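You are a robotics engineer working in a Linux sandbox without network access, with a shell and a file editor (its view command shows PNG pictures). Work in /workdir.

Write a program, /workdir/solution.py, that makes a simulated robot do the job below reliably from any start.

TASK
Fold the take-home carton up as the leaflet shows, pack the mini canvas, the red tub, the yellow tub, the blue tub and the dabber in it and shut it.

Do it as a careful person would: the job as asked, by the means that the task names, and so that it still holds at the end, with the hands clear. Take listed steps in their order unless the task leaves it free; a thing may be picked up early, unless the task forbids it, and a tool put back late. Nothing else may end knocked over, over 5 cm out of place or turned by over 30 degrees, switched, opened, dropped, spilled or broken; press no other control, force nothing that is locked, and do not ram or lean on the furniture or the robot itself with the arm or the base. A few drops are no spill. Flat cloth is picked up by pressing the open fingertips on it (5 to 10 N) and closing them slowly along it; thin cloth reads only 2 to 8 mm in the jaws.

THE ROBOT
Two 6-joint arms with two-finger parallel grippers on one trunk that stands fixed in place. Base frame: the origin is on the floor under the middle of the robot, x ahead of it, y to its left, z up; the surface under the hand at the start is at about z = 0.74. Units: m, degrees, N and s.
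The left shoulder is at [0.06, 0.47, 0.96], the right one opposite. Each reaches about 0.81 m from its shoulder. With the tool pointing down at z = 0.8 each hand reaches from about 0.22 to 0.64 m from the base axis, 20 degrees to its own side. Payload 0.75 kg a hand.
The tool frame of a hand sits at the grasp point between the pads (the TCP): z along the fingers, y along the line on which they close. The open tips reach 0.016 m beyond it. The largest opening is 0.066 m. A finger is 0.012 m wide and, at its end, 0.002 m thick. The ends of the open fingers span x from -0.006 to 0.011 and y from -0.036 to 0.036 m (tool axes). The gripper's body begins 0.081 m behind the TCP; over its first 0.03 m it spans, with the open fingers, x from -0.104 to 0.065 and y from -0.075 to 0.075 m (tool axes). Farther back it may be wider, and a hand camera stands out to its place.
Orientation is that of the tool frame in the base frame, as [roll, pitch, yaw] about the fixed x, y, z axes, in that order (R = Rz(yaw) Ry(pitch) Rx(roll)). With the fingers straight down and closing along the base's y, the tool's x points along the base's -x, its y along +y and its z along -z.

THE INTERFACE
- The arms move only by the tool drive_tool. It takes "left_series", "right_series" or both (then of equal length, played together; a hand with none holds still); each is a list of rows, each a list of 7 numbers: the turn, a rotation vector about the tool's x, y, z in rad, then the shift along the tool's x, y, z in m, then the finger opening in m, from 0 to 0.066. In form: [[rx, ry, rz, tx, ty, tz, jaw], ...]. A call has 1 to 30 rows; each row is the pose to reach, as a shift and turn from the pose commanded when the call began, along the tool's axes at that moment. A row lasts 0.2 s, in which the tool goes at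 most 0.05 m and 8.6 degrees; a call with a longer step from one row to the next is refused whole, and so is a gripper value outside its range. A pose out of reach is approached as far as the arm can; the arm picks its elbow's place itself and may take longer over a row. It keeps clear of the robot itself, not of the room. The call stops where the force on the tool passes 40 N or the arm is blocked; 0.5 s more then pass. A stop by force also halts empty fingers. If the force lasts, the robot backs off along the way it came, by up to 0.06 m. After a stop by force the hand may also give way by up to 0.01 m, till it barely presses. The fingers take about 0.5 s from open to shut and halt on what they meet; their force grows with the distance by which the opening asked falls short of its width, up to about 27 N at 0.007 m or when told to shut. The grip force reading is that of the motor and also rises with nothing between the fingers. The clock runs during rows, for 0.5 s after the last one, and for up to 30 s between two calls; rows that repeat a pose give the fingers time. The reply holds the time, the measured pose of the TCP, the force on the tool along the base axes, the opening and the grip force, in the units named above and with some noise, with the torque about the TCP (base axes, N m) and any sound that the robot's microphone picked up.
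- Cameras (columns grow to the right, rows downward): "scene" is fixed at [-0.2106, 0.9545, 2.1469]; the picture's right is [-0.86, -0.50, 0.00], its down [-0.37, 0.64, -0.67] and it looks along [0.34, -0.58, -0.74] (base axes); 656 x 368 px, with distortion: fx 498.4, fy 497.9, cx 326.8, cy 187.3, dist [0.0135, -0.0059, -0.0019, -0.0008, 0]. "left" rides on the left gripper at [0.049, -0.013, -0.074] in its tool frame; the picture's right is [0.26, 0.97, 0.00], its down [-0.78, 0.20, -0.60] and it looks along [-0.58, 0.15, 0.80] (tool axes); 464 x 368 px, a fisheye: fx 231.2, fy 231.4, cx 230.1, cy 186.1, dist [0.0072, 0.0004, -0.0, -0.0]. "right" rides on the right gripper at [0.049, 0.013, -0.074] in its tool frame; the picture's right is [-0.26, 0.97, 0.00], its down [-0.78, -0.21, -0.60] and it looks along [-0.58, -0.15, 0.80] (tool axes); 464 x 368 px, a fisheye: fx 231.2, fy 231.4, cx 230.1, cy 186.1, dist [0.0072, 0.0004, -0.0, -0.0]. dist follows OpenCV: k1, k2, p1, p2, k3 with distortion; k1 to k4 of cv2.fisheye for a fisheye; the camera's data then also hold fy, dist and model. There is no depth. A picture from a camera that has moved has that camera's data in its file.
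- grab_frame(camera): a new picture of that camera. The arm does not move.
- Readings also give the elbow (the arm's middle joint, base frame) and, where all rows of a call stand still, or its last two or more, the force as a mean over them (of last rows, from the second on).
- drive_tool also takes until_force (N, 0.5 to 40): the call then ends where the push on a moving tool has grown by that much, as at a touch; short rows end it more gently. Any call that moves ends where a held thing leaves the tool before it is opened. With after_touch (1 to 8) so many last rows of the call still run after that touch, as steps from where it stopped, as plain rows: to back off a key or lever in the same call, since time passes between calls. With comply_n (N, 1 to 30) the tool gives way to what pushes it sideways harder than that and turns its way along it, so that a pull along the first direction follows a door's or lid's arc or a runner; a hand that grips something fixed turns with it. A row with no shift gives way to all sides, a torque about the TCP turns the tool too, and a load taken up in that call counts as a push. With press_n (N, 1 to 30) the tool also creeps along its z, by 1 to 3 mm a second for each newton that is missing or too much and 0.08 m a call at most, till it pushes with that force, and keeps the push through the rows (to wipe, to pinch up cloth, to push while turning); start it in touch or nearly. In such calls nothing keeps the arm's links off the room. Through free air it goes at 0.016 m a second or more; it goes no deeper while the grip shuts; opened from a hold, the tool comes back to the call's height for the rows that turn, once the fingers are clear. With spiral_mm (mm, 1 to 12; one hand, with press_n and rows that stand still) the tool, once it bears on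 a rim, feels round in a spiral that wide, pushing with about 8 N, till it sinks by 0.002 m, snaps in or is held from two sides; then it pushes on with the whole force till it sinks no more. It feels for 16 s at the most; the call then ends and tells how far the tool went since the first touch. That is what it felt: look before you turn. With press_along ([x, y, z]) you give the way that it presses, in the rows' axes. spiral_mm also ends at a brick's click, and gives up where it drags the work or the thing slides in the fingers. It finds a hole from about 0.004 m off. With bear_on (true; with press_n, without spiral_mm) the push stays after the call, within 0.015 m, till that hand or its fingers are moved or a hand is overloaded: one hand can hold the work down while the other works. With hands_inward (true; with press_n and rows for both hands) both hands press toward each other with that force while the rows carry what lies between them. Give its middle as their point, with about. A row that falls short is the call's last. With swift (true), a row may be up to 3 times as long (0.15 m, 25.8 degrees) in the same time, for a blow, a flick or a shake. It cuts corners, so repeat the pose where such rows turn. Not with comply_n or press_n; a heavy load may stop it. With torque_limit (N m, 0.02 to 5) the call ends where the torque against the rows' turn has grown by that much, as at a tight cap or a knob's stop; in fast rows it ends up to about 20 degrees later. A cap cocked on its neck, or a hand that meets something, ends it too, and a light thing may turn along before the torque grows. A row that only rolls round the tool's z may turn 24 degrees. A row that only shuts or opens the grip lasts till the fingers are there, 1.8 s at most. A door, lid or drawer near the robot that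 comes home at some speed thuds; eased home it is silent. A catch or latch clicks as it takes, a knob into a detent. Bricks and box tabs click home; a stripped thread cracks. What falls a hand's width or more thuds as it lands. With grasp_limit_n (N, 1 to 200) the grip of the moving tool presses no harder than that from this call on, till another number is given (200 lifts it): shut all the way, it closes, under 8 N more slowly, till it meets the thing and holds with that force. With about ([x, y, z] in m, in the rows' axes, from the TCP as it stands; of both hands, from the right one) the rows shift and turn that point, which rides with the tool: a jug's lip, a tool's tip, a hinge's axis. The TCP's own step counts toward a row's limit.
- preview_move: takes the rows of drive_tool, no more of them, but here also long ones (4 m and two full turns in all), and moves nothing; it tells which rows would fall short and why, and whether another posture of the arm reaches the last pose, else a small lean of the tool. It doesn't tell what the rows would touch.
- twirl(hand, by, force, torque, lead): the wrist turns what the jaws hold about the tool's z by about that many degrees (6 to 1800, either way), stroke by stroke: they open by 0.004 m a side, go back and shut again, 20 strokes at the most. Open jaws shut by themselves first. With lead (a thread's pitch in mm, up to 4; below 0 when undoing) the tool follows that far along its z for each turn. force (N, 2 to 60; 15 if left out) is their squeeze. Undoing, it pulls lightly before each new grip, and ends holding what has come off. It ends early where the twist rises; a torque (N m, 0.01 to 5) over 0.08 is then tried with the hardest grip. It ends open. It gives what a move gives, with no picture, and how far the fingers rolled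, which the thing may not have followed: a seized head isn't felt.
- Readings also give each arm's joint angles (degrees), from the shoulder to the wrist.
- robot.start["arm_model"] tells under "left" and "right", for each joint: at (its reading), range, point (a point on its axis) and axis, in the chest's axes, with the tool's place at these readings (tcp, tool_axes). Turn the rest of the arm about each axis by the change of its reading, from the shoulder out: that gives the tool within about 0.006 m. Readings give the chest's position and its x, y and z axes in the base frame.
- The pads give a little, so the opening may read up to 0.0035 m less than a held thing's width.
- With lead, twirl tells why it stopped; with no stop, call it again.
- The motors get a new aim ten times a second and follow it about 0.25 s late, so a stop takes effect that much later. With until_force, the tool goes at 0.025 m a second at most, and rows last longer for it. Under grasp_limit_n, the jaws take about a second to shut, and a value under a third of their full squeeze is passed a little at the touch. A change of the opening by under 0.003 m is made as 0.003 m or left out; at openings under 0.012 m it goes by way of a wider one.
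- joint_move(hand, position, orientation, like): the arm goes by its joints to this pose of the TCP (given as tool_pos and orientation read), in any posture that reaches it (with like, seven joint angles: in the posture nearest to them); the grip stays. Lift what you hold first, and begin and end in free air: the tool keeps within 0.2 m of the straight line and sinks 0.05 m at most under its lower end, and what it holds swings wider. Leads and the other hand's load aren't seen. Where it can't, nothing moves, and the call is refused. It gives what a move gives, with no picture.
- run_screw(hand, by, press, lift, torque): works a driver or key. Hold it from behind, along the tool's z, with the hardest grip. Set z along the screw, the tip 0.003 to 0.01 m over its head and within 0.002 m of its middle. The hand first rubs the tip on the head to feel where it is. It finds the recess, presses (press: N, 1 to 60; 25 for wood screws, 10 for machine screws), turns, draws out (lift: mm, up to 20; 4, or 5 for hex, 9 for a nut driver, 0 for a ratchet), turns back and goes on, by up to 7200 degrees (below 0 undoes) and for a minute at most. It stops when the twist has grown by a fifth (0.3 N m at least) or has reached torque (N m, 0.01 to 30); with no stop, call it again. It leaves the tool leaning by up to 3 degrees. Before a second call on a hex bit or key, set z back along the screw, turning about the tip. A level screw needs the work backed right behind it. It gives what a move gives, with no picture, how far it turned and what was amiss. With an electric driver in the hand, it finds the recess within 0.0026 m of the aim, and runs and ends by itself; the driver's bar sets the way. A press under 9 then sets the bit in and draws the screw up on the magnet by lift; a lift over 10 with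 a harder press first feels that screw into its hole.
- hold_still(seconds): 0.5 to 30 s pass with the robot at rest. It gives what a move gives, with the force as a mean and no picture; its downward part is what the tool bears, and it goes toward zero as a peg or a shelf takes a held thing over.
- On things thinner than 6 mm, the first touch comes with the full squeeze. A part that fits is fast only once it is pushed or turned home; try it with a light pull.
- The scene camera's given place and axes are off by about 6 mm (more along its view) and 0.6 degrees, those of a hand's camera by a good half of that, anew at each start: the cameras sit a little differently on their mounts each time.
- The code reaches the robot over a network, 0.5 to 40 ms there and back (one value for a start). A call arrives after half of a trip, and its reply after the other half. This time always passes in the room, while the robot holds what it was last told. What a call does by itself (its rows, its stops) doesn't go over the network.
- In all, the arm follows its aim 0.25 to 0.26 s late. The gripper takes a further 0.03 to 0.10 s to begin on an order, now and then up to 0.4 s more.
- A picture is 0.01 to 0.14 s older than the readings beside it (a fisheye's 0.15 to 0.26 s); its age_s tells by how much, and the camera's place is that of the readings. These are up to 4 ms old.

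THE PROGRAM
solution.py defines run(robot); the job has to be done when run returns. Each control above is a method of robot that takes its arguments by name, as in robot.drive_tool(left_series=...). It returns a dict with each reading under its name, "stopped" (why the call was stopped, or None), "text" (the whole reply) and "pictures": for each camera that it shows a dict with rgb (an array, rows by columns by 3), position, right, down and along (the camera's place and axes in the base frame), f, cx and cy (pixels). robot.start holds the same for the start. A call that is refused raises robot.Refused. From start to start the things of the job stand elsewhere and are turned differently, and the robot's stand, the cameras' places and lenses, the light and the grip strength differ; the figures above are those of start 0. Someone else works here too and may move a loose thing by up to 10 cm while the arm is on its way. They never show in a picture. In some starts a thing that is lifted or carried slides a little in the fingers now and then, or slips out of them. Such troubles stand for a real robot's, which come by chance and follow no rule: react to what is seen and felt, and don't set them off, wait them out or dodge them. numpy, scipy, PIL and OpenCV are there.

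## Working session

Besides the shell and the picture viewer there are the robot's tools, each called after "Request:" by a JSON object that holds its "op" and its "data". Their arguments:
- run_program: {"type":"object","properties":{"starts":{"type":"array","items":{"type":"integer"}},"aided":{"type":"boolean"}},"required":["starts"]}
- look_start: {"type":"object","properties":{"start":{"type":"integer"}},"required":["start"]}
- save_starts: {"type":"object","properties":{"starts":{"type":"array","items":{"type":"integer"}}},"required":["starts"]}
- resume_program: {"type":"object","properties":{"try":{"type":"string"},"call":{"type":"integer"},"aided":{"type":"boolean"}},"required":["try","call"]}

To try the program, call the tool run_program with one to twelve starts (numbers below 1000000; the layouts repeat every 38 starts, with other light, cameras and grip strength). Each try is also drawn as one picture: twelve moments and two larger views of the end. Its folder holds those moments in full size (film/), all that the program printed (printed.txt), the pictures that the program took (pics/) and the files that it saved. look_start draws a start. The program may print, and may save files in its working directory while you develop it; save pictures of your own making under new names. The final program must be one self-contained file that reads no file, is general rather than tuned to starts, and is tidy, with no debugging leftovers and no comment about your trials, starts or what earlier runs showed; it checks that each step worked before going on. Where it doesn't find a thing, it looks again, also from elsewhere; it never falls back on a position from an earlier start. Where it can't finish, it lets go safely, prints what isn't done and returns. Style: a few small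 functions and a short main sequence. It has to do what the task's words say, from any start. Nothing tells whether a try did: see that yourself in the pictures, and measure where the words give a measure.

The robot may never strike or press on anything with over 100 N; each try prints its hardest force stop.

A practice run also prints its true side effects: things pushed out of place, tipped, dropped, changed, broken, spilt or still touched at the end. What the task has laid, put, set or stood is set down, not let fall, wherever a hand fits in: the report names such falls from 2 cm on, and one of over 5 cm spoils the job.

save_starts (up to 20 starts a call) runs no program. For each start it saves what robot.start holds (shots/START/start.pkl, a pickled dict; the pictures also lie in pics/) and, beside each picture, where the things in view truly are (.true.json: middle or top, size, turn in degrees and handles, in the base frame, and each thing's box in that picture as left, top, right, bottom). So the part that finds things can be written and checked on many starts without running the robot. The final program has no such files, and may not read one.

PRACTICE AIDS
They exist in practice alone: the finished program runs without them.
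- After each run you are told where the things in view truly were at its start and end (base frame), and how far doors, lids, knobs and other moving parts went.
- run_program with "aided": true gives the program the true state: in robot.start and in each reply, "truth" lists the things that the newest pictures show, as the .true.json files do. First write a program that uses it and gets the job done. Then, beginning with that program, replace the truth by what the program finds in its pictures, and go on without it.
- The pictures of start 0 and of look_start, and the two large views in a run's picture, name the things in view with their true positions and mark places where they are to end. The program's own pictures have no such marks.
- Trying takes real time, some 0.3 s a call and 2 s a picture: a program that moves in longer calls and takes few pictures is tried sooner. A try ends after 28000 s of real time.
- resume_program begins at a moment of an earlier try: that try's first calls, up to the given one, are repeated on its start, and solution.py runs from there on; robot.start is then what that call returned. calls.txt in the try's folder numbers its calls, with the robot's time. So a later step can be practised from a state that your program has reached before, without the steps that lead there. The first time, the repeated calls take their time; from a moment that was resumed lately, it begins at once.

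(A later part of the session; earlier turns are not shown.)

```bash
cd /workdir; cat src/11_job.py src/05_track.py
```

```text
# ---------------------------------------------------------------- The job

GOOD, MOVE_COST, HOPELESS = 4, 2.5, -14

# For each flap the hand that folds it. Then, for lifting it and for laying it over: places along the crease for that hand,
# places for the other hand, and how far inside the crease that one holds.
FLAPS = dict(side=('right', ([-15], [-15, 0, 15], 134), ([-45, -60, -25], [40, 20, 60], 114)),
             wing=('left', ([220], [205, 190], 132), ([280, 295, 260], [195, 215, 175], 108)),
             flap=('left', ([0], [0, -20, 20], 145), ([0], [0], 145)),
             front=('right', ([0], [0, -20, 20], 140), ([-30, -45, -10], [55, 35, 75], 120)))


def stand(rig, name):
    """The next action toward standing a flap up."""
    hand, *places = FLAPS[name.rstrip('LR')]
    action, (alongs, *hold) = (lay, places[1]) if rig.angle(name) > 38 else (lift, places[0])
    return action(rig, name, hand, alongs, (name, *hold))


def turn_in(rig, name):
    return fold_ear(rig, name, 'right' if name.startswith('fear') else 'left')


def make_front(rig, name):
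    wall, lip = rig.angle(name), rig.angle('top', 'inner')
    if wall + lip < 36:
        return stand(rig, name)
    return crease_lip(rig) if lip < 42 - 6 * rig.tried['crease_lip'] else roll_front(rig)


def stood(rig, name): return rig.angle(name) + 10 * (max(rig.angle(ear + name[-1]) for ear in ('fear', 'bear')) > 30)
def rolled(rig, name): return bool(rig.locked) or rig.tried['squeezed'] > 3 and rig.angle(name, 'top', 'inner') > 250
def closed(rig, name): return min(rig.angle('back', name) - 90, rig.angle('back') + 4, rig.angle('flap') + 50)


# A step takes actions till its progress reaches aim, or after some repeats least. It is taken up again if its progress
# falls below keep before its stage is over. home is where the carton best lies for it.
Step = collections.namedtuple('Step', 'what name action progress aim least keep home')
STAGES = [[*(Step('the sides', name, stand, stood, 76, 70, 68, (0.39, -0.11, 5)) for name in ('sideR', 'sideL')),
           *(Step('the ears', name, turn_in, Rig.angle, 60, 55, 45, (0.385, -0.07, 6)) for name in ('fearR', 'fearL')),
           *(Step('the ears', name, turn_in, Rig.angle, 84, 76, 0, (0.385, -0.07, 6)) for name in ('bearR', 'bearL')),
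           Step('the front wall', 'front', make_front, rolled, 1, 1, 0, (0.4, -0.08, 0))],
          [Step('the back wall', name, turn_in, Rig.angle, 80, 74, 70, (0.385, -0.085, 0)) for name in ('bearR', 'bearL')],
          [Step('the back wall', 'back', fold_back, Rig.angle, 28, 24, 20, (0.39, -0.135, -1)),
           *(Step('the wings', name, stand, Rig.angle, 88, 85, 80, (0.39, -0.135, -1)) for name in ('wingR', 'wingL')),
           Step('the flap', 'flap', stand, Rig.angle, 55, 50, 40, (0.39, -0.135, -1))],
          [Step('the ' + name, name, pack, packed, 1, 1, 1, (0.385, -0.085, 0)) for name in PLACES],
          [Step('the lid', 'lid', shut, closed, 85, 83, 0, (0.385, -0.085, 0))]]


def survey(rig):
    """Finds the blank, the table's edge and the boards."""
    views = views_from(rig, STATIONS[1]) + views_from(rig, STATIONS[0])
    for hand, camera in rig.camera.items():
        camera.tint = table_tint([view for view in views if view.hand == hand])
    T = find(views[:2], carton_shape(fold({})), np.array([0.43, -0.1, TABLE_Z]), 0.2, range(-48, 49, 4), 0.005)[1]
    rig.belief = rig.belief.placed(T)
    if not rig.adopt(views, [rig.belief]):
        recover(rig)
    rig.near_edge, rig.far_edge = table_edge(views), max(rig.far_edge, rig.belief.points()[:, 0].max() + 0.01)
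    for view in views[2:]:
        score, T = find([view], [('laden_board', BOARD)], [0.48, 0, TABLE_Z] + 0.41 * OUTWARD[view.hand], 0.22, range(0, 180, 6), 0.004)
        print(f' board {score:.2f}', T[:2, 3].round(3), round(yaw_of(T)), 'edge', round(rig.near_edge, 3)) #dev
        rig.boards += [T] * int(score > 0.25)


def suspected(rig, T):
    """The states in which the last action may have left a carton that lies at about T."""
    loose = rig.belief.placed(T, 0.008).guessing(rig.belief.angles(), 2.5)
    return [loose.guessing(outcome).guessing(rig.locked, 1.5) for outcome in (*filter(None, rig.outcomes), {})]


def recover(rig):
    """Gets both hands clear, and finds the carton again from one station after another."""
    rig.retreat()
    for station in STATIONS[1:] + STATIONS[:1]:
        try:
            if rig.on_lid:
                rig.let_up()
            views, was = views_from(rig, station), rig.belief.carton()
        except Upset:
            rig.retreat()
            continue
        T = find(views, carton_shape(fold(rig.belief.angles(), rig.belief.tipped)), was[:3, 3], 0.15, yaw_of(was) + np.arange(-48, 49, 4), 0.005)[1]
        beliefs = suspected(rig, was) + suspected(rig, T)
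        rocked = [belief.guessing(dict(tipped=not belief.tipped)) for belief in beliefs if belief.angles()['back'] > 20 and not rig.inside]
        if rig.adopt(views, beliefs + rocked):
            rig.belief = rig.belief.mended(views, rig.locked)
            return
    raise GaveUp("the carton can't be made out")


def review(rig):
    """Lifts the hands off the carton and looks at what has become of it."""
    for hand in sorted(rig.free(), key=lambda hand: norm(rig.arm[hand].push)):
        rig.withdraw([hand])
    views = rig.views(HANDS)
    if not rig.adopt(views, suspected(rig, rig.belief.carton())):
        raise Upset('the carton does not look as expected')
    before = rig.belief.angles() #dev
    rig.belief = rig.belief.mended(views, rig.locked)
    for n in HINGES: abs(before[n] - rig.angle(n)) > 6 and print('MENDED', n, round(before[n]), round(rig.angle(n)), rig.truth.get(n, {}).get('now')) #dev
    if rig.on_lid:
        rig.let_up()
        rig.check(*HANDS, guesses=({}, dict(tipped=True)), shift=0.004)


def perform(rig, plan):
    rig.doing = plan.__name__
    try:
        next(plan, None)
        if rig.outcomes:
            review(rig)
    except Upset as why:
        print('UPSET', rig.robot.n, why) #dev
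        recover(rig)
    rig.report() #dev
    rig.tried[rig.doing] += bool(rig.outcomes)
    rig.outcomes = []


def rating(rig, plan):
    rig.doing = plan.__name__
    return next(plan)


def move_carton(rig, target):
    if rig.belief.tipped:
        return set_on_base(rig)
    return (carry if max(rig.angle('sideL'), rig.angle('sideR')) > 55 else slide)(rig, target)


def better_place(rig, step, score):
    """A place near the step's home where its next action would go clearly better than here, if there is one.
    Where room is short, the card may nudge a board."""
    real, here = rig.belief, rig.belief.carton()
    card, home = apply(inv(here), as_worked(rig, step.name if step.action is stand else None).points()[::5]), np.array([max(step.home[0], rig.near_edge + 0.09), *step.home[1:]])
    def at(cell): return on_table(*home + np.multiply(cell, [0.02, 0.02, 10]))
    def fits(T): return T[0, 3] > rig.near_edge + 0.05 and apply(T, card)[:, 0].max() < rig.far_edge
    def crowding(T): return max(0, 6 - min(rig.off_boards(apply(between(here, T, t), card)) for t in (0.6, 1))) / 5

    prices = {cell: crowding(at(cell)) for cell in itertools.product(range(-2, 4), range(-5, 6), range(-3, 4)) if fits(at(cell))}
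    cells, values, best = [cell for cell in prices if prices[cell] < 4.5], {}, (0, 0, 0)
    while cells and len(values) < (10 if max(score, values.get(best, score)) > -1 else 30) and values.get(best, -np.inf) < GOOD:
        cell = min(cells, key=lambda cell: norm(np.subtract(cell, best)) + 0.3 * norm(cell) + 0.4 * prices[cell])
        cells.remove(cell)
        rig.belief = real.placed(at(cell))
        value, rig.belief = rating(rig, step.action(rig, step.name)) - prices[cell], real
        values[cell] = min(value, rating(rig, move_carton(rig, at(cell))) + GOOD) if value > score + MOVE_COST else value
        best = max(values, key=values.get)
    print(f' here {score:.1f};', *(f'{cell} {value:.1f}'.replace(', ', ',') for cell, value in values.items())) #dev
    return at(best) if values.get(best, -np.inf) > score + MOVE_COST else None


def attempt(rig, step):
    """Takes a step's next action, after moving the carton if the arms can't do it well where it lies."""
    for enough in (GOOD - MOVE_COST,) * 2 + (-3, -6, HOPELESS, HOPELESS, -np.inf):
        mark(rig, step) #dev
        plan = step.action(rig, step.name)
        score = rating(rig, plan) - rig.tried['fell short']
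        target = better_place(rig, step, score) if score < enough else None
        if target is None:
            break
        move = move_carton(rig, target)
        rating(rig, move)
        print('MOVE', move.__name__, target[:2, 3].round(3), round(yaw_of(target))) #dev
        perform(rig, move)
        rig.tried['fell short'] = 0
    if score < HOPELESS:
        raise GaveUp(f'the hands have no way to get at {step.what}')
    print('ACT', step.name, plan.__name__, round(score, 1)) #dev
    perform(rig, plan)


def work_through(rig, stage):
    """Works at the first step of a stage that is not done, or has come undone, till none is left."""
    tried = collections.defaultdict(collections.Counter)
    while True:
        step = next((step for step in stage if step.progress(rig, step.name) < rig.bars.get(step, step.aim)), None)
        rig.bars.update({done: done.keep for done in stage[:stage.index(step) if step else None]})
        if step is None:
            return
        rig.tried = tried[step]
        if rig.tried['attempts'] >= 20:
            raise GaveUp(f'{step.what} failed time after time')
        rig.tried['attempts'] += 1
        attempt(rig, step)
        rig.bars[step] = np.interp(rig.tried[rig.doing], [1, 3], [step.aim, step.least])


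def stand_back(rig):
    """Puts back whatever is still held, and parks the hands."""
    try:
        for hand, arm in rig.arm.items():
            if arm.load:
                rig.travel({hand: raised(arm.load.taken_at, 50)})
                set_down(rig, hand, arm.load.taken_at)
        rig.withdraw()
        rig.travel({})
    except Upset:
        rig.retreat()


def run(robot):
    rig = Rig(robot)
    try:
        survey(rig)
        for stage in STAGES:
            work_through(rig, stage)
            rig.locked = TRAY
    except (GaveUp, Upset) as why:
        to_do = (step.what for stage in STAGES for step in stage if rig.bars.get(step) != step.keep)
        print(f'Stopped: {why}. Not done:', ', '.join(dict.fromkeys(to_do)))
    stand_back(rig)
# ---------------------------------------------------------------- Keeping track of the carton

# An arm's errors are each joint's play, which changes with every move, each joint's lasting offset, and a lasting shift.
PLAY = np.radians([0.12, 0.12, 0.08, 0.2, 0.3, 0.15])
LASTING = np.r_[np.radians([0.7, 0.5, 0.6, 2.2, 1.6, 2]), 0.0022, 0.0022, 0.002]
DRIFT = 0.015


def by_errors(hand, q):
    """The tool's turn and shift for each of an arm's errors."""
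    J = jacobian(hand, q)
    return np.c_[J, J, np.eye(6, 3, -3)]


class Belief:
    """A Kalman filter over the carton's pose, its crease angles and the errors of both arms."""
    ANGLES, ARM = slice(6, 20), {'left': slice(20, 35), 'right': slice(35, 50)}

    def __init__(self):
        self.start, self.tipped, self.x = on_table(0, 0, 0), False, np.zeros(50)
        self.P = np.diag(np.square([0.003] * 20 + [*PLAY, *LASTING] * 2))
        self.views, self.score, self.edges, self.found = None, 0., np.zeros(len(NAMES)), np.zeros(len(NAMES))

    @property
    def share(self): return self.found.sum() / (self.edges.sum() + 5)
    def carton(self): return turned(self.start, self.x[:3], self.x[3:6])
    def angles(self): return dict(zip(HINGES, np.degrees(self.x[self.ANGLES])))
    def frames(self): return self.carton() @ np.array([*fold(self.angles(), self.tipped).values()])
    def loosen(self, part, sd): self.P[part, part] += np.diag(np.square(sd))

    def stir(self, hand, share):
        """Allows for a move that has changed this share of an arm's play."""
        kept = np.ones_like(self.x)
        kept[self.ARM[hand]][:6] = np.sqrt(1 - share)
        self.x, self.P = self.x * kept, self.P * np.outer(kept, kept)
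        self.loosen(self.ARM[hand], np.sqrt(share) * np.r_[PLAY, DRIFT * LASTING])

    def points(self):
        frames = self.frames()[EDGE_PANEL]
        return np.einsum('nij,nj->ni', frames[:, :3, :3], EDGE_POINT) + frames[:, :3, 3]

    def anew(self, parts=(), values=(), sds=()):
        """A copy with some parts of the state set afresh."""
        new = Belief()
        new.start, new.tipped, new.x, new.P = self.start, self.tipped, self.x.copy(), self.P.copy()
        for i, value, sd in zip(parts, values, sds):
            new.P[i, :] = new.P[:, i] = 0
            new.x[i], new.P[i, i] = value, sd ** 2
        return new

    def guessing(self, guess, sd=7):
        """A copy with some crease angles, and perhaps whether the carton is tipped, set afresh."""
        names = [name for name in HINGES if name in guess]
        new = self.anew([6 + HINGES.index(name) for name in names], np.radians([guess[name] for name in names]), [np.radians(sd)] * len(names))
        new.tipped = guess.get('tipped', self.tipped)
        return new

    def jostled(self, shift):
        """A copy in which the carton may have been pushed by about this much, and a lid that is half up may have swayed."""
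        new, back = self.anew(), 6 + HINGES.index('back')
        new.loosen(slice(2, 5), [5 * shift, shift, shift])
        if 15 < self.angles()['back'] < 60 and not self.tipped:
            new.loosen(slice(back, back + 2), np.radians([4, 2]))
        return new

    def placed(self, T, shift=0.012, turn=3):
        """A copy in which the carton lies flat on the table within about this much of a pose."""
        new = self.anew(range(6), [0] * 6, [0.003, 0.003, np.radians(turn), shift, shift, 0.0003])
        new.start = on_table(*T[:2, 3], yaw_of(T))
        return new

    def true_tool(self, hand, T, q, sense=1):
        """Where a tool that is read at T really is; with sense -1, the reverse."""
        error = sense * by_errors(hand, q) @ self.x[self.ARM[hand]]
        return turned(T, error[:3], error[3:])

    def eye(self, view):
        return self.true_tool(view.hand, view.read, view.q) @ view.camera.mount

    def sight(self, view):
        """The edges in view: pixel, normal, kind (face, far side of a cut, fold, flat crease), whether they lie against the
        table, the derivative of their shift by the state, their panel and their weight."""
        frames, eye, project = self.frames(), self.eye(view), view.camera.project
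        R, top, crease = frames[EDGE_PANEL, :3, :3], EDGE_POINT[:, 2] > 0, EDGE_CREASE >= 0
        bend = np.where(crease, self.x[5 + EDGE_CREASE], 0)
        out, up = np.einsum('nij,nj->ni', R, EDGE_OUT), R[:, :, 2] * np.where(top, 1, -1)[:, None]
        p = self.points() - out * (top * np.tan(np.clip(bend, 0, 2.1) / 2) * CARD / 2)[:, None]
        uv, far = project(p, eye), norm(eye[:3, 3] - p)
        face, cut = (((eye[:3, 3] - p) * normal).sum(1) / far > 0.05 for normal in (up, out))
        k = np.flatnonzero((face | cut & ~crease) & (uv > 3).all(1) & (uv < np.subtract(view.rgb.shape[1::-1], 4)).all(1) & (p[:, 2] > TABLE_Z - 0.02))
        k = k[view.fingers[uv[k, 1].astype(int), uv[k, 0].astype(int)] == 0]
        hits = panel_hits(frames, eye[:3, 3], p[k])
        for own in (EDGE_PANEL, np.where(crease, EDGE_CREASE, EDGE_PANEL)):
            hits[own[k], np.arange(len(k))] = np.inf
        clear = hits.min(0) > 1 - 0.0005 / far[k]
        k, backed = k[clear], np.isfinite(hits.min(0)[clear])
        p, uv, face, cut, crease, bend, out, up = (a[k] for a in (p, uv, face, cut, crease, bend, out, up))
        by_shift = np.stack([(project(p + 1e-4 * e, eye) - uv) / 1e-4 for e in np.eye(3)], -1)
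        along = np.einsum('nij,nj->ni', by_shift, np.cross(up, out))
        normal = along[:, ::-1] * [1, -1] / norm(along)[:, None]
        normal *= np.sign(np.einsum('ni,nij,nj->n', normal, by_shift, np.where(face[:, None], out, up)))[:, None]
        g = np.einsum('ni,nij->nj', normal, by_shift)
        J = np.zeros((len(k), len(self.x)))
        J[:, :6] = np.c_[np.cross(p - self.carton()[:3, 3], g), g]
        for j, name in enumerate(HINGES):
            sense = MOVED_BY[EDGE_PANEL[k], j] - 1. * (self.tipped and name == 'back')
            J[:, 6 + j] = sense * (np.cross(p - apply(frames[j + 1], PANELS[name][1]), g) @ frames[j + 1, :3, :3] @ PANELS[name][2])
        J[:, self.ARM[view.hand]] = -np.c_[np.cross(p - view.read[:3, 3], g), g] @ by_errors(view.hand, view.q)
        kind = np.where(crease, np.where(abs(bend) < 0.45, 3, 2), np.where(face, np.where(cut | ~backed, 0, 2), 1))
        thin = abs((g * up).sum(1)) * CARD < 2.5
        outline = ~backed & (kind != 3) & (~cut | crease | thin & (p[:, 2] > TABLE_Z + 0.015))
        weight = np.clip(norm(along) / 800, 0, 1) * ~(thin & (kind == 1)) * np.array([1, 0.5, 0.5, 0.25])[kind]
        return [a[weight > 0] for a in (uv, normal, kind, outline, J, EDGE_PANEL[k], weight)]

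    def fitted(self, view, offset=0., doubts=(1, 0.6, 0.35, 0.2)):
        """A copy that is fitted to a picture, with each panel's edges in view, those that were found, and a score to compare guesses by."""
        new, info = self.anew(), np.linalg.inv(self.P)
        new.x += offset
        for doubt in (*doubts, 0.12, 0.07, 0.04, 0, 0):
            uv, normal, kind, outline, J, panel, weight = new.sight(view)
            if len(uv) < 15:
                return self.anew()
            sd = np.clip(doubt * np.sqrt(((J @ self.P) * J).sum(1)), 0, 20) + 0.8
            d, strength, hidden = view.edge_profiles(uv, normal, kind, outline, int(min(40, 2.5 * np.percentile(sd, 90))))
            before, after = np.roll(strength, 1, 1), np.roll(strength, -1, 1)
            likely = ((strength >= before) & (strength > after) & (abs(d) < d[-1])) * np.clip((strength - 0.012) / 0.08, 0, 1) * (1 + strength)
            at = d + (d[1] - d[0]) * np.clip((after - before) / (2 * (2 * strength - before - after) + 1e-6), -0.5, 0.5)
            weight, change = weight * ~hidden, np.zeros_like(self.x)
            for _ in range(4):
                pull = likely * np.exp(-0.5 * ((at - (J @ change)[:, None]) / sd[:, None]) ** 2)
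                total = pull.sum(1)
                trust = weight / (total + 0.15) / (2 * sd) ** 2
                A = J.T @ (J * (trust * total)[:, None]) + info
                change = np.linalg.solve(A, J.T @ (trust * (pull * at).sum(1)) - info @ (new.x - self.x))
            new.x += change
        P, moved = np.linalg.inv(A), new.x - self.x
        new.edges, new.found = (np.bincount(panel, part, len(NAMES)) for part in (weight, weight * (total > 0.15)))
        new.P, new.score = (P + P.T) / 2, (1.7 * new.found - 0.7 * new.edges).sum() - 0.5 * moved @ info @ moved
        new.debug = uv, normal, kind, hidden, total, (pull * at).sum(1) / (total + 1e-9) #dev
        return new

    def refitted(self, view):
        """The card's parallel edges look alike, so a poor fit is tried again with the carton shifted each way."""
        fit = self.fitted(view)
        shifts = [np.r_[STILL, k * axis, np.zeros(44)] for axis in fit.carton().T[:2, :3] for k in (-0.01, 0.01) if fit.share < 0.78]
        return max([fit] + [self.fitted(view, fit.x - self.x + shift, (0.35, 0.2)) for shift in shifts], key=lambda belief: belief.score)

    def seeing(self, views, with_care=False):
        """A copy that is fitted to those of the pictures that bear it out."""
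        new, fits = self.anew(), []
        for view in views:
            fits.append(new.refitted(view) if with_care else new.fitted(view))
            new = fits[-1] if fits[-1].share > 0.45 else new
        new.views = views
        new.score, new.edges, new.found = (sum(parts) for parts in zip(*((fit.score, fit.edges, fit.found) for fit in fits)))
        new.fits = " ".join(f"{fit.share:.2f}x{fit.edges.sum():.0f}" for fit in fits) #dev
        return new

    def mended(self, views, fixed):
        """This fitted belief, or a clearly better one with other angles for the panels that fit worst."""
        best, lack = self, (self.edges - 1.3 * self.found) * [name in HINGES and name not in fixed for name in NAMES]
        for i in [i for i in lack.argsort()[:-3:-1] if lack[i] > 3]:
            name, angle = NAMES[i], best.angles()[NAMES[i]]
            guesses = [{name: angle + more} for more in (0, -14, 14, -30, 30, -48, 60, 90) if -25 < angle + more < 115 or not more]
            guesses += [dict(front=front, top=top, inner=2) for front in (12, 32, 52) for top in (5, 28, 55, 80) if name == 'inner']
            same, *others = (best.guessing(guess, 6).seeing(views) for guess in guesses)
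            rivals = [rival for rival in others if rival.found[i] > max(same.found[i] + 4, 0.75 * rival.edges[i]) and rival.score > same.score + 6]
            best = max(rivals, key=lambda belief: belief.score, default=same if same.found[i] > best.found[i] + 4 else best)
        return best
```

```bash
cd /workdir; cat src/07_rig.py src/08_plan.py
```

```text
# ---------------------------------------------------------------- Moving the soft arms
# A row is a true pose of the tool, a finger opening and the force with which the hand is to push there.

STIFFNESS = np.radians([58, 175, 150, 60, 37, 10])
FRICTION = np.array([0.2, 0.85, 0.5, 0.6, 0.35, 0.75])
SAG = np.array([0, -0.25, 0.1, 0, 0, 0])
DEAD_WEIGHT = 5.
STAND = np.array([0.177, 0.836])  # x and z of the front top edge of the robot's own stand
PARK = {hand: pose(downward(Y), [0.33, 0, 0.93] + 0.33 * OUTWARD[hand]) for hand in HANDS}


def strained(hand, T, push):
    """The pose that has to be commanded for a push at T."""
    q = solve(hand, T)
    return chain(hand, q + push @ jacobian(hand, q)[3:] / STIFFNESS)[0]


class Arm:
    """One arm's readings and commands."""

    def __init__(self, hand, reply):
        self.hand, self.jaw, self.load, self.adrift = hand, OPEN, None, False
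        self.take(reply)
        self.restart()

    def take(self, reply):
        turn, place, joints, force, self.gap, self.grip = (
            reply[f'{self.hand}_{key}'] for key in ('orientation', 'tool_pos', 'joint angles', 'wrist_force', 'finger_gap', 'grasp_force'))
        self.read = pose(Rotation.from_euler('xyz', turn, degrees=True).as_matrix(), place)
        self.q, self.force = np.delete(joints, 2) * SENSE[self.hand], np.array(force)

    def restart(self):
        self.command, self.goal, self.aimed, self.push = self.read, self.read, self.q, STILL
        self.slack, self.trim = np.zeros(6), np.zeros(6)

    def opening(self):
        return self.jaw if self.load else OPEN

    def catch_up(self, share=1., most=2):
        """Adds to the next commands what the arm has fallen short by."""
        J = jacobian(self.hand, self.q) * np.repeat([0.1, 1], 3)[:, None]
        miss = np.r_[0.1 * turn_between(self.read, self.goal), (self.goal - self.read)[:3, 3]]
        short = np.degrees(np.linalg.solve(J.T @ J + 1e-4 * np.eye(6), J.T @ miss))
        self.trim, self.aimed = self.trim + np.clip(share * short, -most, most), self.aimed - short

    def order(self, T, push):
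        """The pose to command so that the arm comes to T, in spite of its friction, while it pushes with this force."""
        q = np.clip(self.aimed + (solve(self.hand, T) - self.aimed + 180) % 360 - 180, *JOINT_RANGE)
        self.slack = np.clip(self.slack + (q - self.aimed) / 0.3, -1, 1)
        self.aimed, self.goal, self.push = q, T, push
        give = self.slack * FRICTION + SAG + self.trim + push @ jacobian(self.hand, q)[3:] / STIFFNESS
        return chain(self.hand, np.clip(q + give, *JOINT_RANGE))[0]


def way_points(starts, goals):
    """Even steps from one set of poses to another, turning as the joints would."""
    ends = {hand: (starts[hand], T, solve(hand, starts[hand]), solve(hand, T)) for hand, T in goals.items()}
    size = max(max(abs(q1 - q0).max() / 18, norm((B - A)[:3, 3]) / 0.07, norm(turn_between(A, B)) / 0.3) for A, B, q0, q1 in ends.values())
    return [{hand: pose(chain(hand, q0 + (q1 - q0) * t)[0][:3, :3], (A + (B - A) * t)[:3, 3]) for hand, (A, B, q0, q1) in ends.items()}
            for t in np.linspace(0, 1, int(size + 1.95))[1:]]


def self_room(centres, radii, beside):
    """The least distance in mm from some spheres to the robot's stand and to the spheres of the other arm."""
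    gaps = [(norm(centres[:, None] - others) - sizes).min(1) - 0.015 for others, sizes in beside]
    return 1000 * (np.min([norm(np.clip(centres[:, [0, 2]] - STAND, 0, None)), *gaps], 0) - radii).min()


class Rig:
    """The robot, and what is known of the things in front of it."""

    def __init__(self, robot):
        self.robot, self.belief = robot, Belief()
        self.arm = {hand: Arm(hand, robot.start) for hand in HANDS}
        self.camera = {hand: Camera(robot.start['pictures'][hand], arm.read, arm.gap) for hand, arm in self.arm.items()}
        self.near_edge, self.far_edge, self.boards, self.things, self.inside = 0., 0.615, [], {}, {}
        self.clicks, self.locked, self.outcomes, self.on_lid = 0, {}, [], None
        self.doing, self.tried, self.bars = None, collections.Counter(), {}

    def tool(self, hand): return self.belief.true_tool(hand, self.arm[hand].read, self.arm[hand].q)
    def wanted(self, hand): return self.belief.true_tool(hand, self.arm[hand].goal, self.arm[hand].aimed)
    def as_read(self, hand, T): return self.belief.true_tool(hand, T, solve(hand, T), -1)
    def as_commanded(self, hand, row): return balls(hand, strained(hand, self.as_read(hand, row[0]), row[2]))
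    def angle(self, *names): return sum(self.belief.angles()[name] for name in names)
    def over_lid(self): return 65 + 165 * sind(max(0, self.angle('back')))
    def free(self): return [hand for hand in HANDS if hand != self.on_lid]
    def wait(self, seconds): self.take(self.robot.hold_still(seconds=seconds))

    def take(self, reply):
        """Notes a reply. The tabs' clicks tell that the tray is locked; an arm's play changes as it moves."""
        self.clicks += sum(line.count('click') for line in reply['text'].split('\n') if 'heard' in line)
        if self.clicks >= len(SLOTS):
            self.locked = TRAY
        for hand, arm in self.arm.items():
            before = arm.q
            arm.take(reply)
            self.belief.stir(hand, min(0.5, abs(arm.q - before).max() / 40))

    def views(self, hands):
        time.sleep(0.25)
        return [View(self.robot.grab_frame(camera=hand)['pictures'][hand]['rgb'], self.camera[hand], self.arm[hand]) for hand in hands]

    def adopt(self, views, beliefs):
        """Takes over the one of these beliefs that fits the views best, if it fits at all."""
        likeliest = max(beliefs, key=lambda belief: belief.seeing(views).score) if len(beliefs) > 1 else beliefs[0]
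        best = likeliest.seeing(views, with_care=True)
        self.told(views, beliefs, best) #dev
        if best.share > 0.5:
            self.belief = best
        for view in views:
            view.eye = self.belief.eye(view)
        return self.belief is best

    def check(self, *hands, guesses=({},), shift=0.002):
        """Looks at the carton, which may have been pushed by about shift, and will only go on if it is recognised."""
        views = self.views(hands)
        for doubt in (shift, 0.01 + shift):
            self.adopt(views, [self.belief.jostled(doubt).guessing(guess) for guess in guesses])
            if self.belief.views is views and self.belief.share > 0.65:
                break
        if self.belief.views is not views:
            raise Upset('the carton does not look as expected')

    def room(self, hand, T, panels=(), beside=()):
        """The least distance in mm from an arm to the table, the leaflet, these panels, the boards, the robot's stand and the other arm."""
        centres, radii = balls(hand, T)
        x, y, z = centres.T
        gaps = [z - TABLE_Z, np.maximum(self.far_edge + 0.36 * (z - TABLE_Z) - x, abs(y) - 0.22)]
        for frame, bounds in zip(panels, HULLS):
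            p = apply(inv(frame), centres)
            gaps.append(np.hypot(np.clip(beyond(bounds, p), 0, None), p[:, 2]))
        return min(1000 * (np.min(gaps, 0) - radii).min(), self.off_boards(centres, radii), self_room(centres, radii, beside))

    def off_boards(self, points, radii=0.):
        """The least distance in mm from these points or spheres to the boards and what lies on them."""
        gaps = [np.maximum(beyond(BOARD_HULL, apply(inv(board), points)), points[:, 2] - TABLE_Z - 0.026) - radii for board in self.boards]
        return 1000 * np.min(gaps, initial=1)

    def send(self, rows, **options):
        """Plays rows of commanded pose and opening, split so that no step and no call is too long."""
        even, limit = {hand: [] for hand in rows}, 3 if options.get('swift') else 1
        for step in zip(*(zip([(self.arm[hand].command,)] + series, series) for hand, series in rows.items())):
            count = int(max(max(norm((b[0] - a[0])[:3, 3]) / 0.049, norm(turn_between(a[0], b[0])) / 0.148) for a, b in step) / limit) + 1
            for hand, (a, b) in zip(rows, step):
                even[hand] += [(between(a[0], b[0], (i + 1) / count), b[1]) for i in range(count)]
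        while even[hand]:
            done = self.play({hand: series[:30] for hand, series in even.items()}, options)
            rest = {hand: series[done:] for hand, series in even.items()}
            if done < min(30, len(even[hand])):
                return self.send(rest, **options)
            even = rest

    def play(self, rows, options):
        """Makes one call and returns how many rows it took. Card that slips from the fingers ends a call, but is no upset."""
        call = {}
        for hand, series in rows.items():
            arm = self.arm[hand]
            local = [(inv(arm.command) @ T, float(np.clip(jaw, 0, OPEN))) for T, jaw in series]
            call[hand + '_series'] = [[*Rotation.from_matrix(T[:3, :3]).as_rotvec().tolist(), *T[:3, 3].tolist(), jaw] for T, jaw in local]
        try:
            reply = self.robot.drive_tool(**call, **options)
        except self.robot.Refused as refusal:
            raise Upset(refusal) from None
        self.take(reply)
        slipped, fell_short = re.search(r'row (\d+).*left the tool', reply['stopped'] or ''), 'out of reach' in reply['text']
        cut_short = reply['stopped'] or fell_short
        self.tried['fell short'] += fell_short
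        for arm in self.arm.values():
            arm.adrift |= bool(cut_short)
        for hand, series in rows.items():
            arm = self.arm[hand]
            arm.command, arm.jaw = arm.read if slipped else series[-1][0], series[-1][1]
        if slipped and not any(arm.load for arm in self.arm.values()):
            return int(slipped[1]) - 1
        if cut_short:
            for hand in rows:
                self.arm[hand].restart()
            raise Upset(reply['stopped'] or 'a pose was out of reach')
        return len(series)

    def drive(self, plans, step=0.03, turn=7., jaws_first=False, **options):
        """Takes each hand through its rows, all together and in even steps. In a row without a pose the hand stays."""
        rows, knots = {hand: [] for hand in plans}, []
        jaws_first = jaws_first and any(abs(plan[0][1] - self.arm[hand].jaw) > 0.008 for hand, plan in plans.items())
        for hand, plan in plans.items():
            arm = self.arm[hand]
            rows[hand] += [(arm.command, plan[0][1])] * bool(jaws_first)
            line = [(arm.goal, plan[0][1] if jaws_first else arm.jaw, arm.push)]
            line += [(arm.goal if T is None else self.as_read(hand, T), jaw, push) for T, jaw, push in plan]
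            knots.append(zip(line, line[1:]))
        for ends in zip(*knots):
            count = int(max(max(norm((b[0] - a[0])[:3, 3]) / step, np.degrees(norm(turn_between(a[0], b[0]))) / turn) for a, b in ends)) + 1
            for (hand, (a, b)), t in itertools.product(zip(plans, ends), np.arange(1, count + 1) / count):
                rows[hand].append((self.arm[hand].order(between(a[0], b[0], t), a[2] + (b[2] - a[2]) * t), a[1] + (b[1] - a[1]) * t))
        self.send(rows, **options)

    def enter(self, rows, within=0.002):
        """Brings hands exactly to these rows, which lie in free air."""
        grip = {} if any(self.arm[hand].load for hand in rows) else dict(grasp_limit_n=200)
        self.drive({hand: [row] for hand, row in rows.items()}, jaws_first=True, **grip)
        off = [hand for hand, row in rows.items() if norm(apply(row[0], TIP) - apply(self.tool(hand), TIP)) > within
               or norm(turn_between(self.tool(hand), row[0])) > 15 * within]
        for hand in off:
            self.arm[hand].catch_up()
        if off:
            self.drive({hand: [rows[hand]] for hand in off})

    def above(self, T, height):
        """A pose raised by at least height in mm, and so far that open fingers clear the card even if the arm sags."""
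        card = self.belief.points()
        lacking = [card[norm(card[:, :2] - tip[:2]) < 0.04, 2].max(initial=0) + 0.03 - tip[2] for tip in fingertips(T, OPEN)]
        return raised(T, max(height, 1000 * max(lacking)))

    def travel(self, goals):
        """Up, across and down through free air, as high and as wide of the other hand as it takes. A hand without a goal parks,
        unless it holds the lid down."""
        goals, starts = {hand: goals.get(hand, PARK[hand]) for hand in self.free()}, {hand: self.wanted(hand) for hand in HANDS}
        card, panels = self.belief.points(), self.belief.frames()

        def aloft(hand, T, higher, wider):
            line = np.linspace(apply(starts[hand], TIP), apply(goals[hand], TIP), 12)
            ceiling = card[norm(card[:, None, :2] - line[:, :2]).min(1) < 0.07, 2].max(initial=0.795) + 0.035 + higher
            return shifted(T, Z * max(0, ceiling - apply(T, TIP)[2]) + wider * OUTWARD[hand])

        routes = []
        for detour in ((0, 0), (0, 0.04), (0.04, 0), (0.04, 0.04), (0.04, 0.09), (0.09, 0.09)):
            up, over = ({hand: aloft(hand, poses[hand], *detour) for hand in goals} for poses in (starts, goals))
            across = way_points(up, over)
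            play = min((self.room(hand, at[hand], panels, [balls(other(hand), {**starts, **at}[other(hand)])])
                        for at in across[:-1] for hand in goals), default=99)
            routes.append((play, way_points(starts, up) + across + way_points(over, goals) if len(across) > 1 else way_points(starts, goals)))
            if play > 8:
                break
        route = max(routes, key=lambda option: option[0])[1] or [goals]
        for hand in goals:
            self.arm[hand].trim = np.zeros(6)
        self.drive({hand: [(at[hand], self.arm[hand].opening(), STILL) for at in route] for hand in goals}, 0.1, 22, swift=True)
        self.fall_in()

    def withdraw(self, hands=HANDS):
        """Lifts hands straight off the work and opens them."""
        plans = {}
        for hand in hands:
            arm, T = self.arm[hand], self.wanted(hand)
            clear = self.above(T, 0)
            top = raised(clear, max(0, 1000 * (TABLE_Z + 0.1 - apply(clear, TIP)[2])))
            if (top - T)[2, 3] > 0.004 or arm.jaw < arm.opening():
                arm.trim = np.zeros(6)
                plans[hand] = [(between(T, clear, 0.15), arm.jaw, STILL), (clear, arm.jaw, STILL), (top, arm.opening(), STILL)]
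        if plans:
            self.drive(plans, 0.045)

    def let_up(self):
        """Parks the free hand and slowly lifts the one that holds the lid down. As a rule, the carton rocks back onto its base."""
        hand = self.on_lid
        try:
            self.travel({})
        finally:
            self.on_lid, self.belief = None, self.belief.guessing(dict(tipped=False, back=self.angle('back') + 1, lid=-1), 2.5)
        self.drive({hand: [(raised(self.wanted(hand), mm), 0, STILL) for mm in (0, self.over_lid())]}, 0.02)

    def retreat(self):
        """Lets go of the card and lifts one hand after the other after an upset. One that holds the lid down only eases off."""
        for aside in (0, 0.04, 0.04, 0.04):
            try:
                for hand in sorted(HANDS, key=lambda hand: -apply(self.tool(hand), TIP)[2]):
                    arm, T = self.arm[hand], self.tool(hand)
                    jaw = arm.jaw if arm.load or arm.gap < 0.0015 else max(arm.jaw, arm.gap + 0.016)
                    top = shifted(raised(T, max(15, 1000 * (0.87 - T[2, 3]))), aside * (X * (T[0, 3] < 0.34) + 0.4 * OUTWARD[hand]))
                    arm.trim = np.zeros(6)
                    self.drive({hand: [(at, jaw, STILL) for at in (T, T, raised(T, 15), top)[:3 + (hand != self.on_lid)]]})
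                break
            except Upset:
                continue
        self.fall_in()

    def fall_in(self):
        """Rows count from the pose last commanded, which a call that was cut short leaves in doubt. A move by the joints sets it anew,
        but without allowing for the arm's weight."""
        for hand in [hand for hand, arm in self.arm.items() if arm.adrift]:
            arm, q = self.arm[hand], np.clip(solve(hand, self.arm[hand].read), *JOINT_RANGE)
            T = chain(hand, q)[0]
            turn, like = Rotation.from_matrix(T[:3, :3]).as_euler('xyz', degrees=True), np.insert(q * SENSE[hand], 2, 0)
            try:
                self.take(self.robot.joint_move(hand=hand, position=T[:3, 3].tolist(), orientation=turn.tolist(), like=like.tolist()))
            except self.robot.Refused:
                print('REFUSED joint_move', hand) #dev
                continue
            arm.restart()
            arm.command, arm.adrift = strained(hand, T, -DEAD_WEIGHT * Z), False


# ---------------------------------------------------------------- Choosing how the hands stand

LEANS = (-30, -18, -8, 8, 18, 30)
FRAIL = ('fearR', 'fearL', 'bearR', 'bearL', 'wingR', 'wingL')
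OF_LID = ('lid', 'wingR', 'wingL', 'flap')


def as_worked(rig, name):
    """The carton as it lies for work at a crease. For those of the lid, the lid is held flat on the table."""
    return rig.belief.guessing(dict(tipped=True, lid=0), 0.2) if name in OF_LID else rig.belief


class Stance:
    """A hand astride a crease. Places are in mm: x outward from the crease, y along it, z up from the parent panel.
    The hand leans along the crease and tilts across it; side says which finger is the outer one."""

    def __init__(self, rig, hand, name, along, lean, tilt, side):
        self.rig, self.hand, self.name, self.along, self.lean, self.tilt, self.side = rig, hand, name, along, lean, tilt, side
        self.key, self.frame, self.score = (rig.doing, hand, name, lean, side), None, -np.inf

    def locate(self):
        parent, point, axis, _ = PANELS[self.name]
        out = np.cross(Z, axis)
        under = as_worked(self.rig, self.name).frames()[NAMES.index(parent)]
        self.frame = under @ pose(np.column_stack([out, -axis, Z]), point + abs(axis) * self.along / 1000 + Z * CARD / 2)

    def look(self, **doubts):
        self.rig.check(self.hand, **doubts)
        self.locate()

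    def enter(self, row):
        self.rig.enter({self.hand: row})

    def axes(self, tilt=0.):
        return rot(Y, -self.tilt - tilt) @ rot(X, self.lean) @ downward(self.side * X)

    def row(self, finger, x, z, gap, tilt=0., push=STILL, y=0., jaw=None):
        """Puts the inner (-1) or outer (1) fingertip, or their middle (0), at a place; tilt leans the wrist inward."""
        R = self.axes(tilt)
        corner = TIP + [-0.0049 * np.clip(R[2, 0] * 12, -1, 1), finger * self.side * gap / 2000, 0]
        return self.frame @ pose(R, np.array([x, y, z]) / 1000 - R @ corner), max(0, gap if jaw is None else jaw) / 1000, self.frame[:3, :3] @ push

    def bulge(self, finger, toward, depth):
        """How far the finger's last stretch stands out from its tip in a direction."""
        R = self.axes()
        foot = 3.7 - 4.9 * np.clip(R[2, 0] * 12, -1, 1)
        corners = [(x - foot, finger * self.side * y, -d) for d in (0, depth) for x in (-1.2 - .346 * d, 8.6 + .209 * d) for y in (.092 * d, 2.2 + .406 * d)]
        return (corners @ R.T @ toward).max()


def some(rows):
    return [rows[k] for k in sorted({round(k) for k in np.linspace(0, len(rows) - 1, 6)})]


def ease(hand, rows):
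    """A score for how far these rows keep the arm from its limits; it is good above 4 and doubtful below 0."""
    play = comfort(hand, [row[0] for row in rows])
    return min(15, play, 4 * play - 9)


def finger_room(rig, T, gap, card):
    """The least distance in mm from the fingers to the boards, the robot's stand and some points of the card."""
    tips, shanks = fingertips(T, gap), fingertips(shifted(T, -0.07 * T[:3, 2]), gap + 0.04)
    stand = self_room(np.vstack([tips, shanks]), np.array([0.006, 0.006, 0.03, 0.03]), ())
    return min(rig.off_boards(tips) - 6, stand, 1000 * norm(card[:, None] - apply(T, [-0.025 * Z, -0.045 * Z])).min(initial=1) - 15)


def choose(rig, hand, name, path, alongs, tilts=(0,), leans=LEANS, cost=0.12, beside=(), later=None, clear_of=(), laden=False):
    """The stance in which a path leaves the arm the most play, beside the other hand's rows and with the fingers clear of some panels.
    A laden hand takes the carton along. Early places and tilts, small leans and untried stances are preferred."""
    hurdles = as_worked(rig, name).guessing(later or {}).frames()
    card = as_worked(rig, name).points()[np.isin(EDGE_PANEL, [NAMES.index(panel) for panel in clear_of])]
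    commanded = [rig.as_commanded(other(hand), row) for row in beside]
    beside, best, bar = [balls(other(hand), row[0]) for row in beside], None, -np.inf
    for along, tilt, lean, side in itertools.product(alongs, tilts, sorted(leans, key=abs), (1, -1)):
        stance = Stance(rig, hand, name, along, lean, tilt, side)
        price, stale = cost * abs(lean) + min(2, 20 * cost) * tilts.index(tilt) + abs(along - alongs[0]) / 20, 2 * min(2, rig.tried[stance.key])
        if 15 - price - stale < bar:
            continue
        stance.locate()
        rows = path(stance)
        price += abs(solve(hand, rows[0][0]) - rig.arm[hand].q).max() / 100
        stance.score = ease(hand, rows) - price
        for row in some(rows):
            if stance.score - stale > bar:
                own, near = rig.as_commanded(hand, row), row[0] @ inv(rows[0][0]) @ hurdles if laden else hurdles
                room = min(rig.room(hand, row[0], near, beside), finger_room(rig, *row[:2], card), self_room(*own, commanded) + 8, self_room(*own, ()) + 1)
                stance.score = min(stance.score, room / 2 - price)
        if stance.score - stale > bar:
            best, bar = stance, stance.score - stale
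    return best


def approach(rig, places):
    """Brings the open hands over the first rows of their stances, by so many mm, and checks the carton from there."""
    rig.tried.update(stance.key for stance in places)
    print(' stances', *[f'{s.name} {s.hand[0]} along {s.along:.0f} lean {s.lean} tilt {s.tilt} side {s.side} score {s.score:.1f};' for s in places]) #dev
    rig.travel({stance.hand: rig.above(row[0], height) for stance, (row, height) in places.items()})
    rig.check(*(stance.hand for stance in places))
    for stance in places:
        stance.locate()


def bear(rig, hand, reading):
    """Presses down where a hand stands till the arm's force reading is about that."""
    arm = rig.arm[hand]
    for _ in range(4):
        force = max(2, norm(arm.push))
        more = np.clip(0.6 * (reading - norm(arm.force)), -3, min(7, 22 - force))
        if abs(more) < 1.5:
            break
        rig.drive({hand: [(None, arm.jaw, -(force + more) * Z)]})


def brace(row, force):
    """The holding hand's push against the working hand's row."""
    return -force * Z - 0.7 * row[2] * [1, 1, 0]


class Team:
    """One hand works at a crease while the shut fingertips of the other hold the carton down on the table.
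    hold gives a crease, places along it and a distance inside it for that hand."""

    def __init__(self, rig, hand, name, path, alongs, hold, hold_tilts=(0, 15, -15, 30, -30, 42, -42), later=None, **ranges):
        self.rig, self.hand, self.arm, self.force, self.reading = rig, hand, rig.arm[hand], 0., 0.
        self.inside = hold[2] if callable(hold[2]) else lambda stance: hold[2]

        def worker(beside): return choose(rig, hand, name, path, alongs, beside=beside, later=later, **ranges)

        def holder(rows, beside):
            push = brace(max(rows, key=lambda row: norm(row[2][:2])), 10)
            def spot(stance):
                T = stance.row(1, -self.inside(stance), 0, 0)[0]
                return [(T, 0, push)] + [(raised(T, rig.over_lid()), 0, STILL)] * (name in OF_LID and not later)
            stance = choose(rig, other(hand), hold[0], spot, hold[1], hold_tilts, (-42, -30, -15, 0, 15, 30, 42), 0.03, beside, later, FRAIL)
            return stance, spot(stance)[:1]

        def worse(pair): return min(stance.score for stance in pair)

        alone, pairs = path(worker(())), []
        for beside in (some(alone), ()):
            if not pairs or worse(pairs[0]) < 4:
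                first = worker(holder(alone, beside)[1])
                second, spot = holder(path(first), some(path(first)))
                pairs.append((first if first.score > 5 else worker(spot), second))
        self.worker, self.holder = max(pairs, key=worse)
        self.score = min(self.worker.score, self.holder.score, 500 * (apply(self.held()[0], TIP)[0] - rig.near_edge - 0.006))

    def held(self, height=0., force=0.):
        return self.holder.row(1, -self.inside(self.holder), height, 0, push=-force * Z)

    def begin(self, row, height=40, reading=25):
        """Brings the working hand over its first row, presses the carton down and looks where that has left it.
        Pressing on a raised lid tips the carton onto its back, so the working hand waits for that."""
        rig, hand, tips = self.rig, self.holder.hand, self.worker.name in OF_LID
        approach(rig, {self.holder: (self.held(), rig.over_lid())} if tips else {self.worker: (row, height), self.holder: (self.held(), 65)})
        landing = [self.held(height) for height in (35, 15, 9, 5, 2)] + [self.held(0, force) for force in (1, 2.5, 4)]
        rig.drive({hand: landing}, jaws_first=True, grasp_limit_n=200)
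        if (rig.tool(hand) - self.held()[0])[2, 3] > 0.009:
            raise Upset('the holding hand has landed on an edge')
        if tips:
            rig.on_lid, rig.belief = hand, as_worked(rig, 'lid').guessing(dict(back=rig.angle('back')), 3)
            rig.travel({self.hand: rig.above(row[0], height)})
            rig.tried[self.worker.key] += 1
            s = self.worker #dev
            print(f' stances {s.name} {s.hand[0]} along {s.along:.0f} lean {s.lean} tilt {s.tilt} side {s.side} score {s.score:.1f};') #dev
        bear(rig, hand, reading)
        self.force, self.reading = norm(rig.arm[hand].push), reading
        self.worker.look(shift=0.006)

    def miss(self):
        """How far the working hand is short of its aim, in mm: outward as the real part, upward as the imaginary one."""
        x, _, z = (apply(self.rig.wanted(self.hand), TIP) - apply(self.rig.tool(self.hand), TIP)) @ self.worker.frame[:3, :3]
        return 1000 * complex(x, z)

    def skew(self):
        """By how much a push has to lean along the crease to aim at the holding hand, so that it does not turn the carton."""
        x, y, _ = (apply(self.rig.tool(self.holder.hand), TIP) - apply(self.rig.tool(self.hand), TIP)) @ self.worker.frame[:3, :3]
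        return y / abs(x)

    def shake_off(self):
        """Rocks the working hand and lifts it further, for as long as the card clings to its fingers."""
        for _ in range(4):
            if norm(self.arm.force) < 12 and abs(self.miss()) < 15:
                break
            T = self.rig.wanted(self.hand)
            rocked = [about(apply(T, TIP), self.worker.frame[:3, 0], angle) @ T for angle in (12, -12, 0)]
            self.work([(at, self.arm.jaw, STILL) for at in (*rocked, raised(T, 15))], tag='SHAKE')

    def work(self, rows, every=99, tag='', **options):
        """Drives the working hand under load, so many rows at a time, and braces the carton against it."""
        for k in range(0, len(rows), every):
            if k and norm(self.arm.force) < 22:
                self.arm.catch_up(0.7, 3)
            part = rows[k:k + every]
            braced = [(None, 0, brace(row, self.force)) for row in part]
            self.rig.drive({self.hand: part, self.holder.hand: braced}, **options)
            if tag: self.rig.state(f'{tag} /{self.force:.0f}', self.hand, self.holder.hand) #dev
            felt = norm(self.rig.arm[self.holder.hand].force)
            self.force = np.clip(self.force + np.interp(felt, [self.reading - 8, self.reading - 2, 32, 40], [3, 0, 0, -6]), 5, 25)
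        self.arm.trim = np.zeros(6)
```

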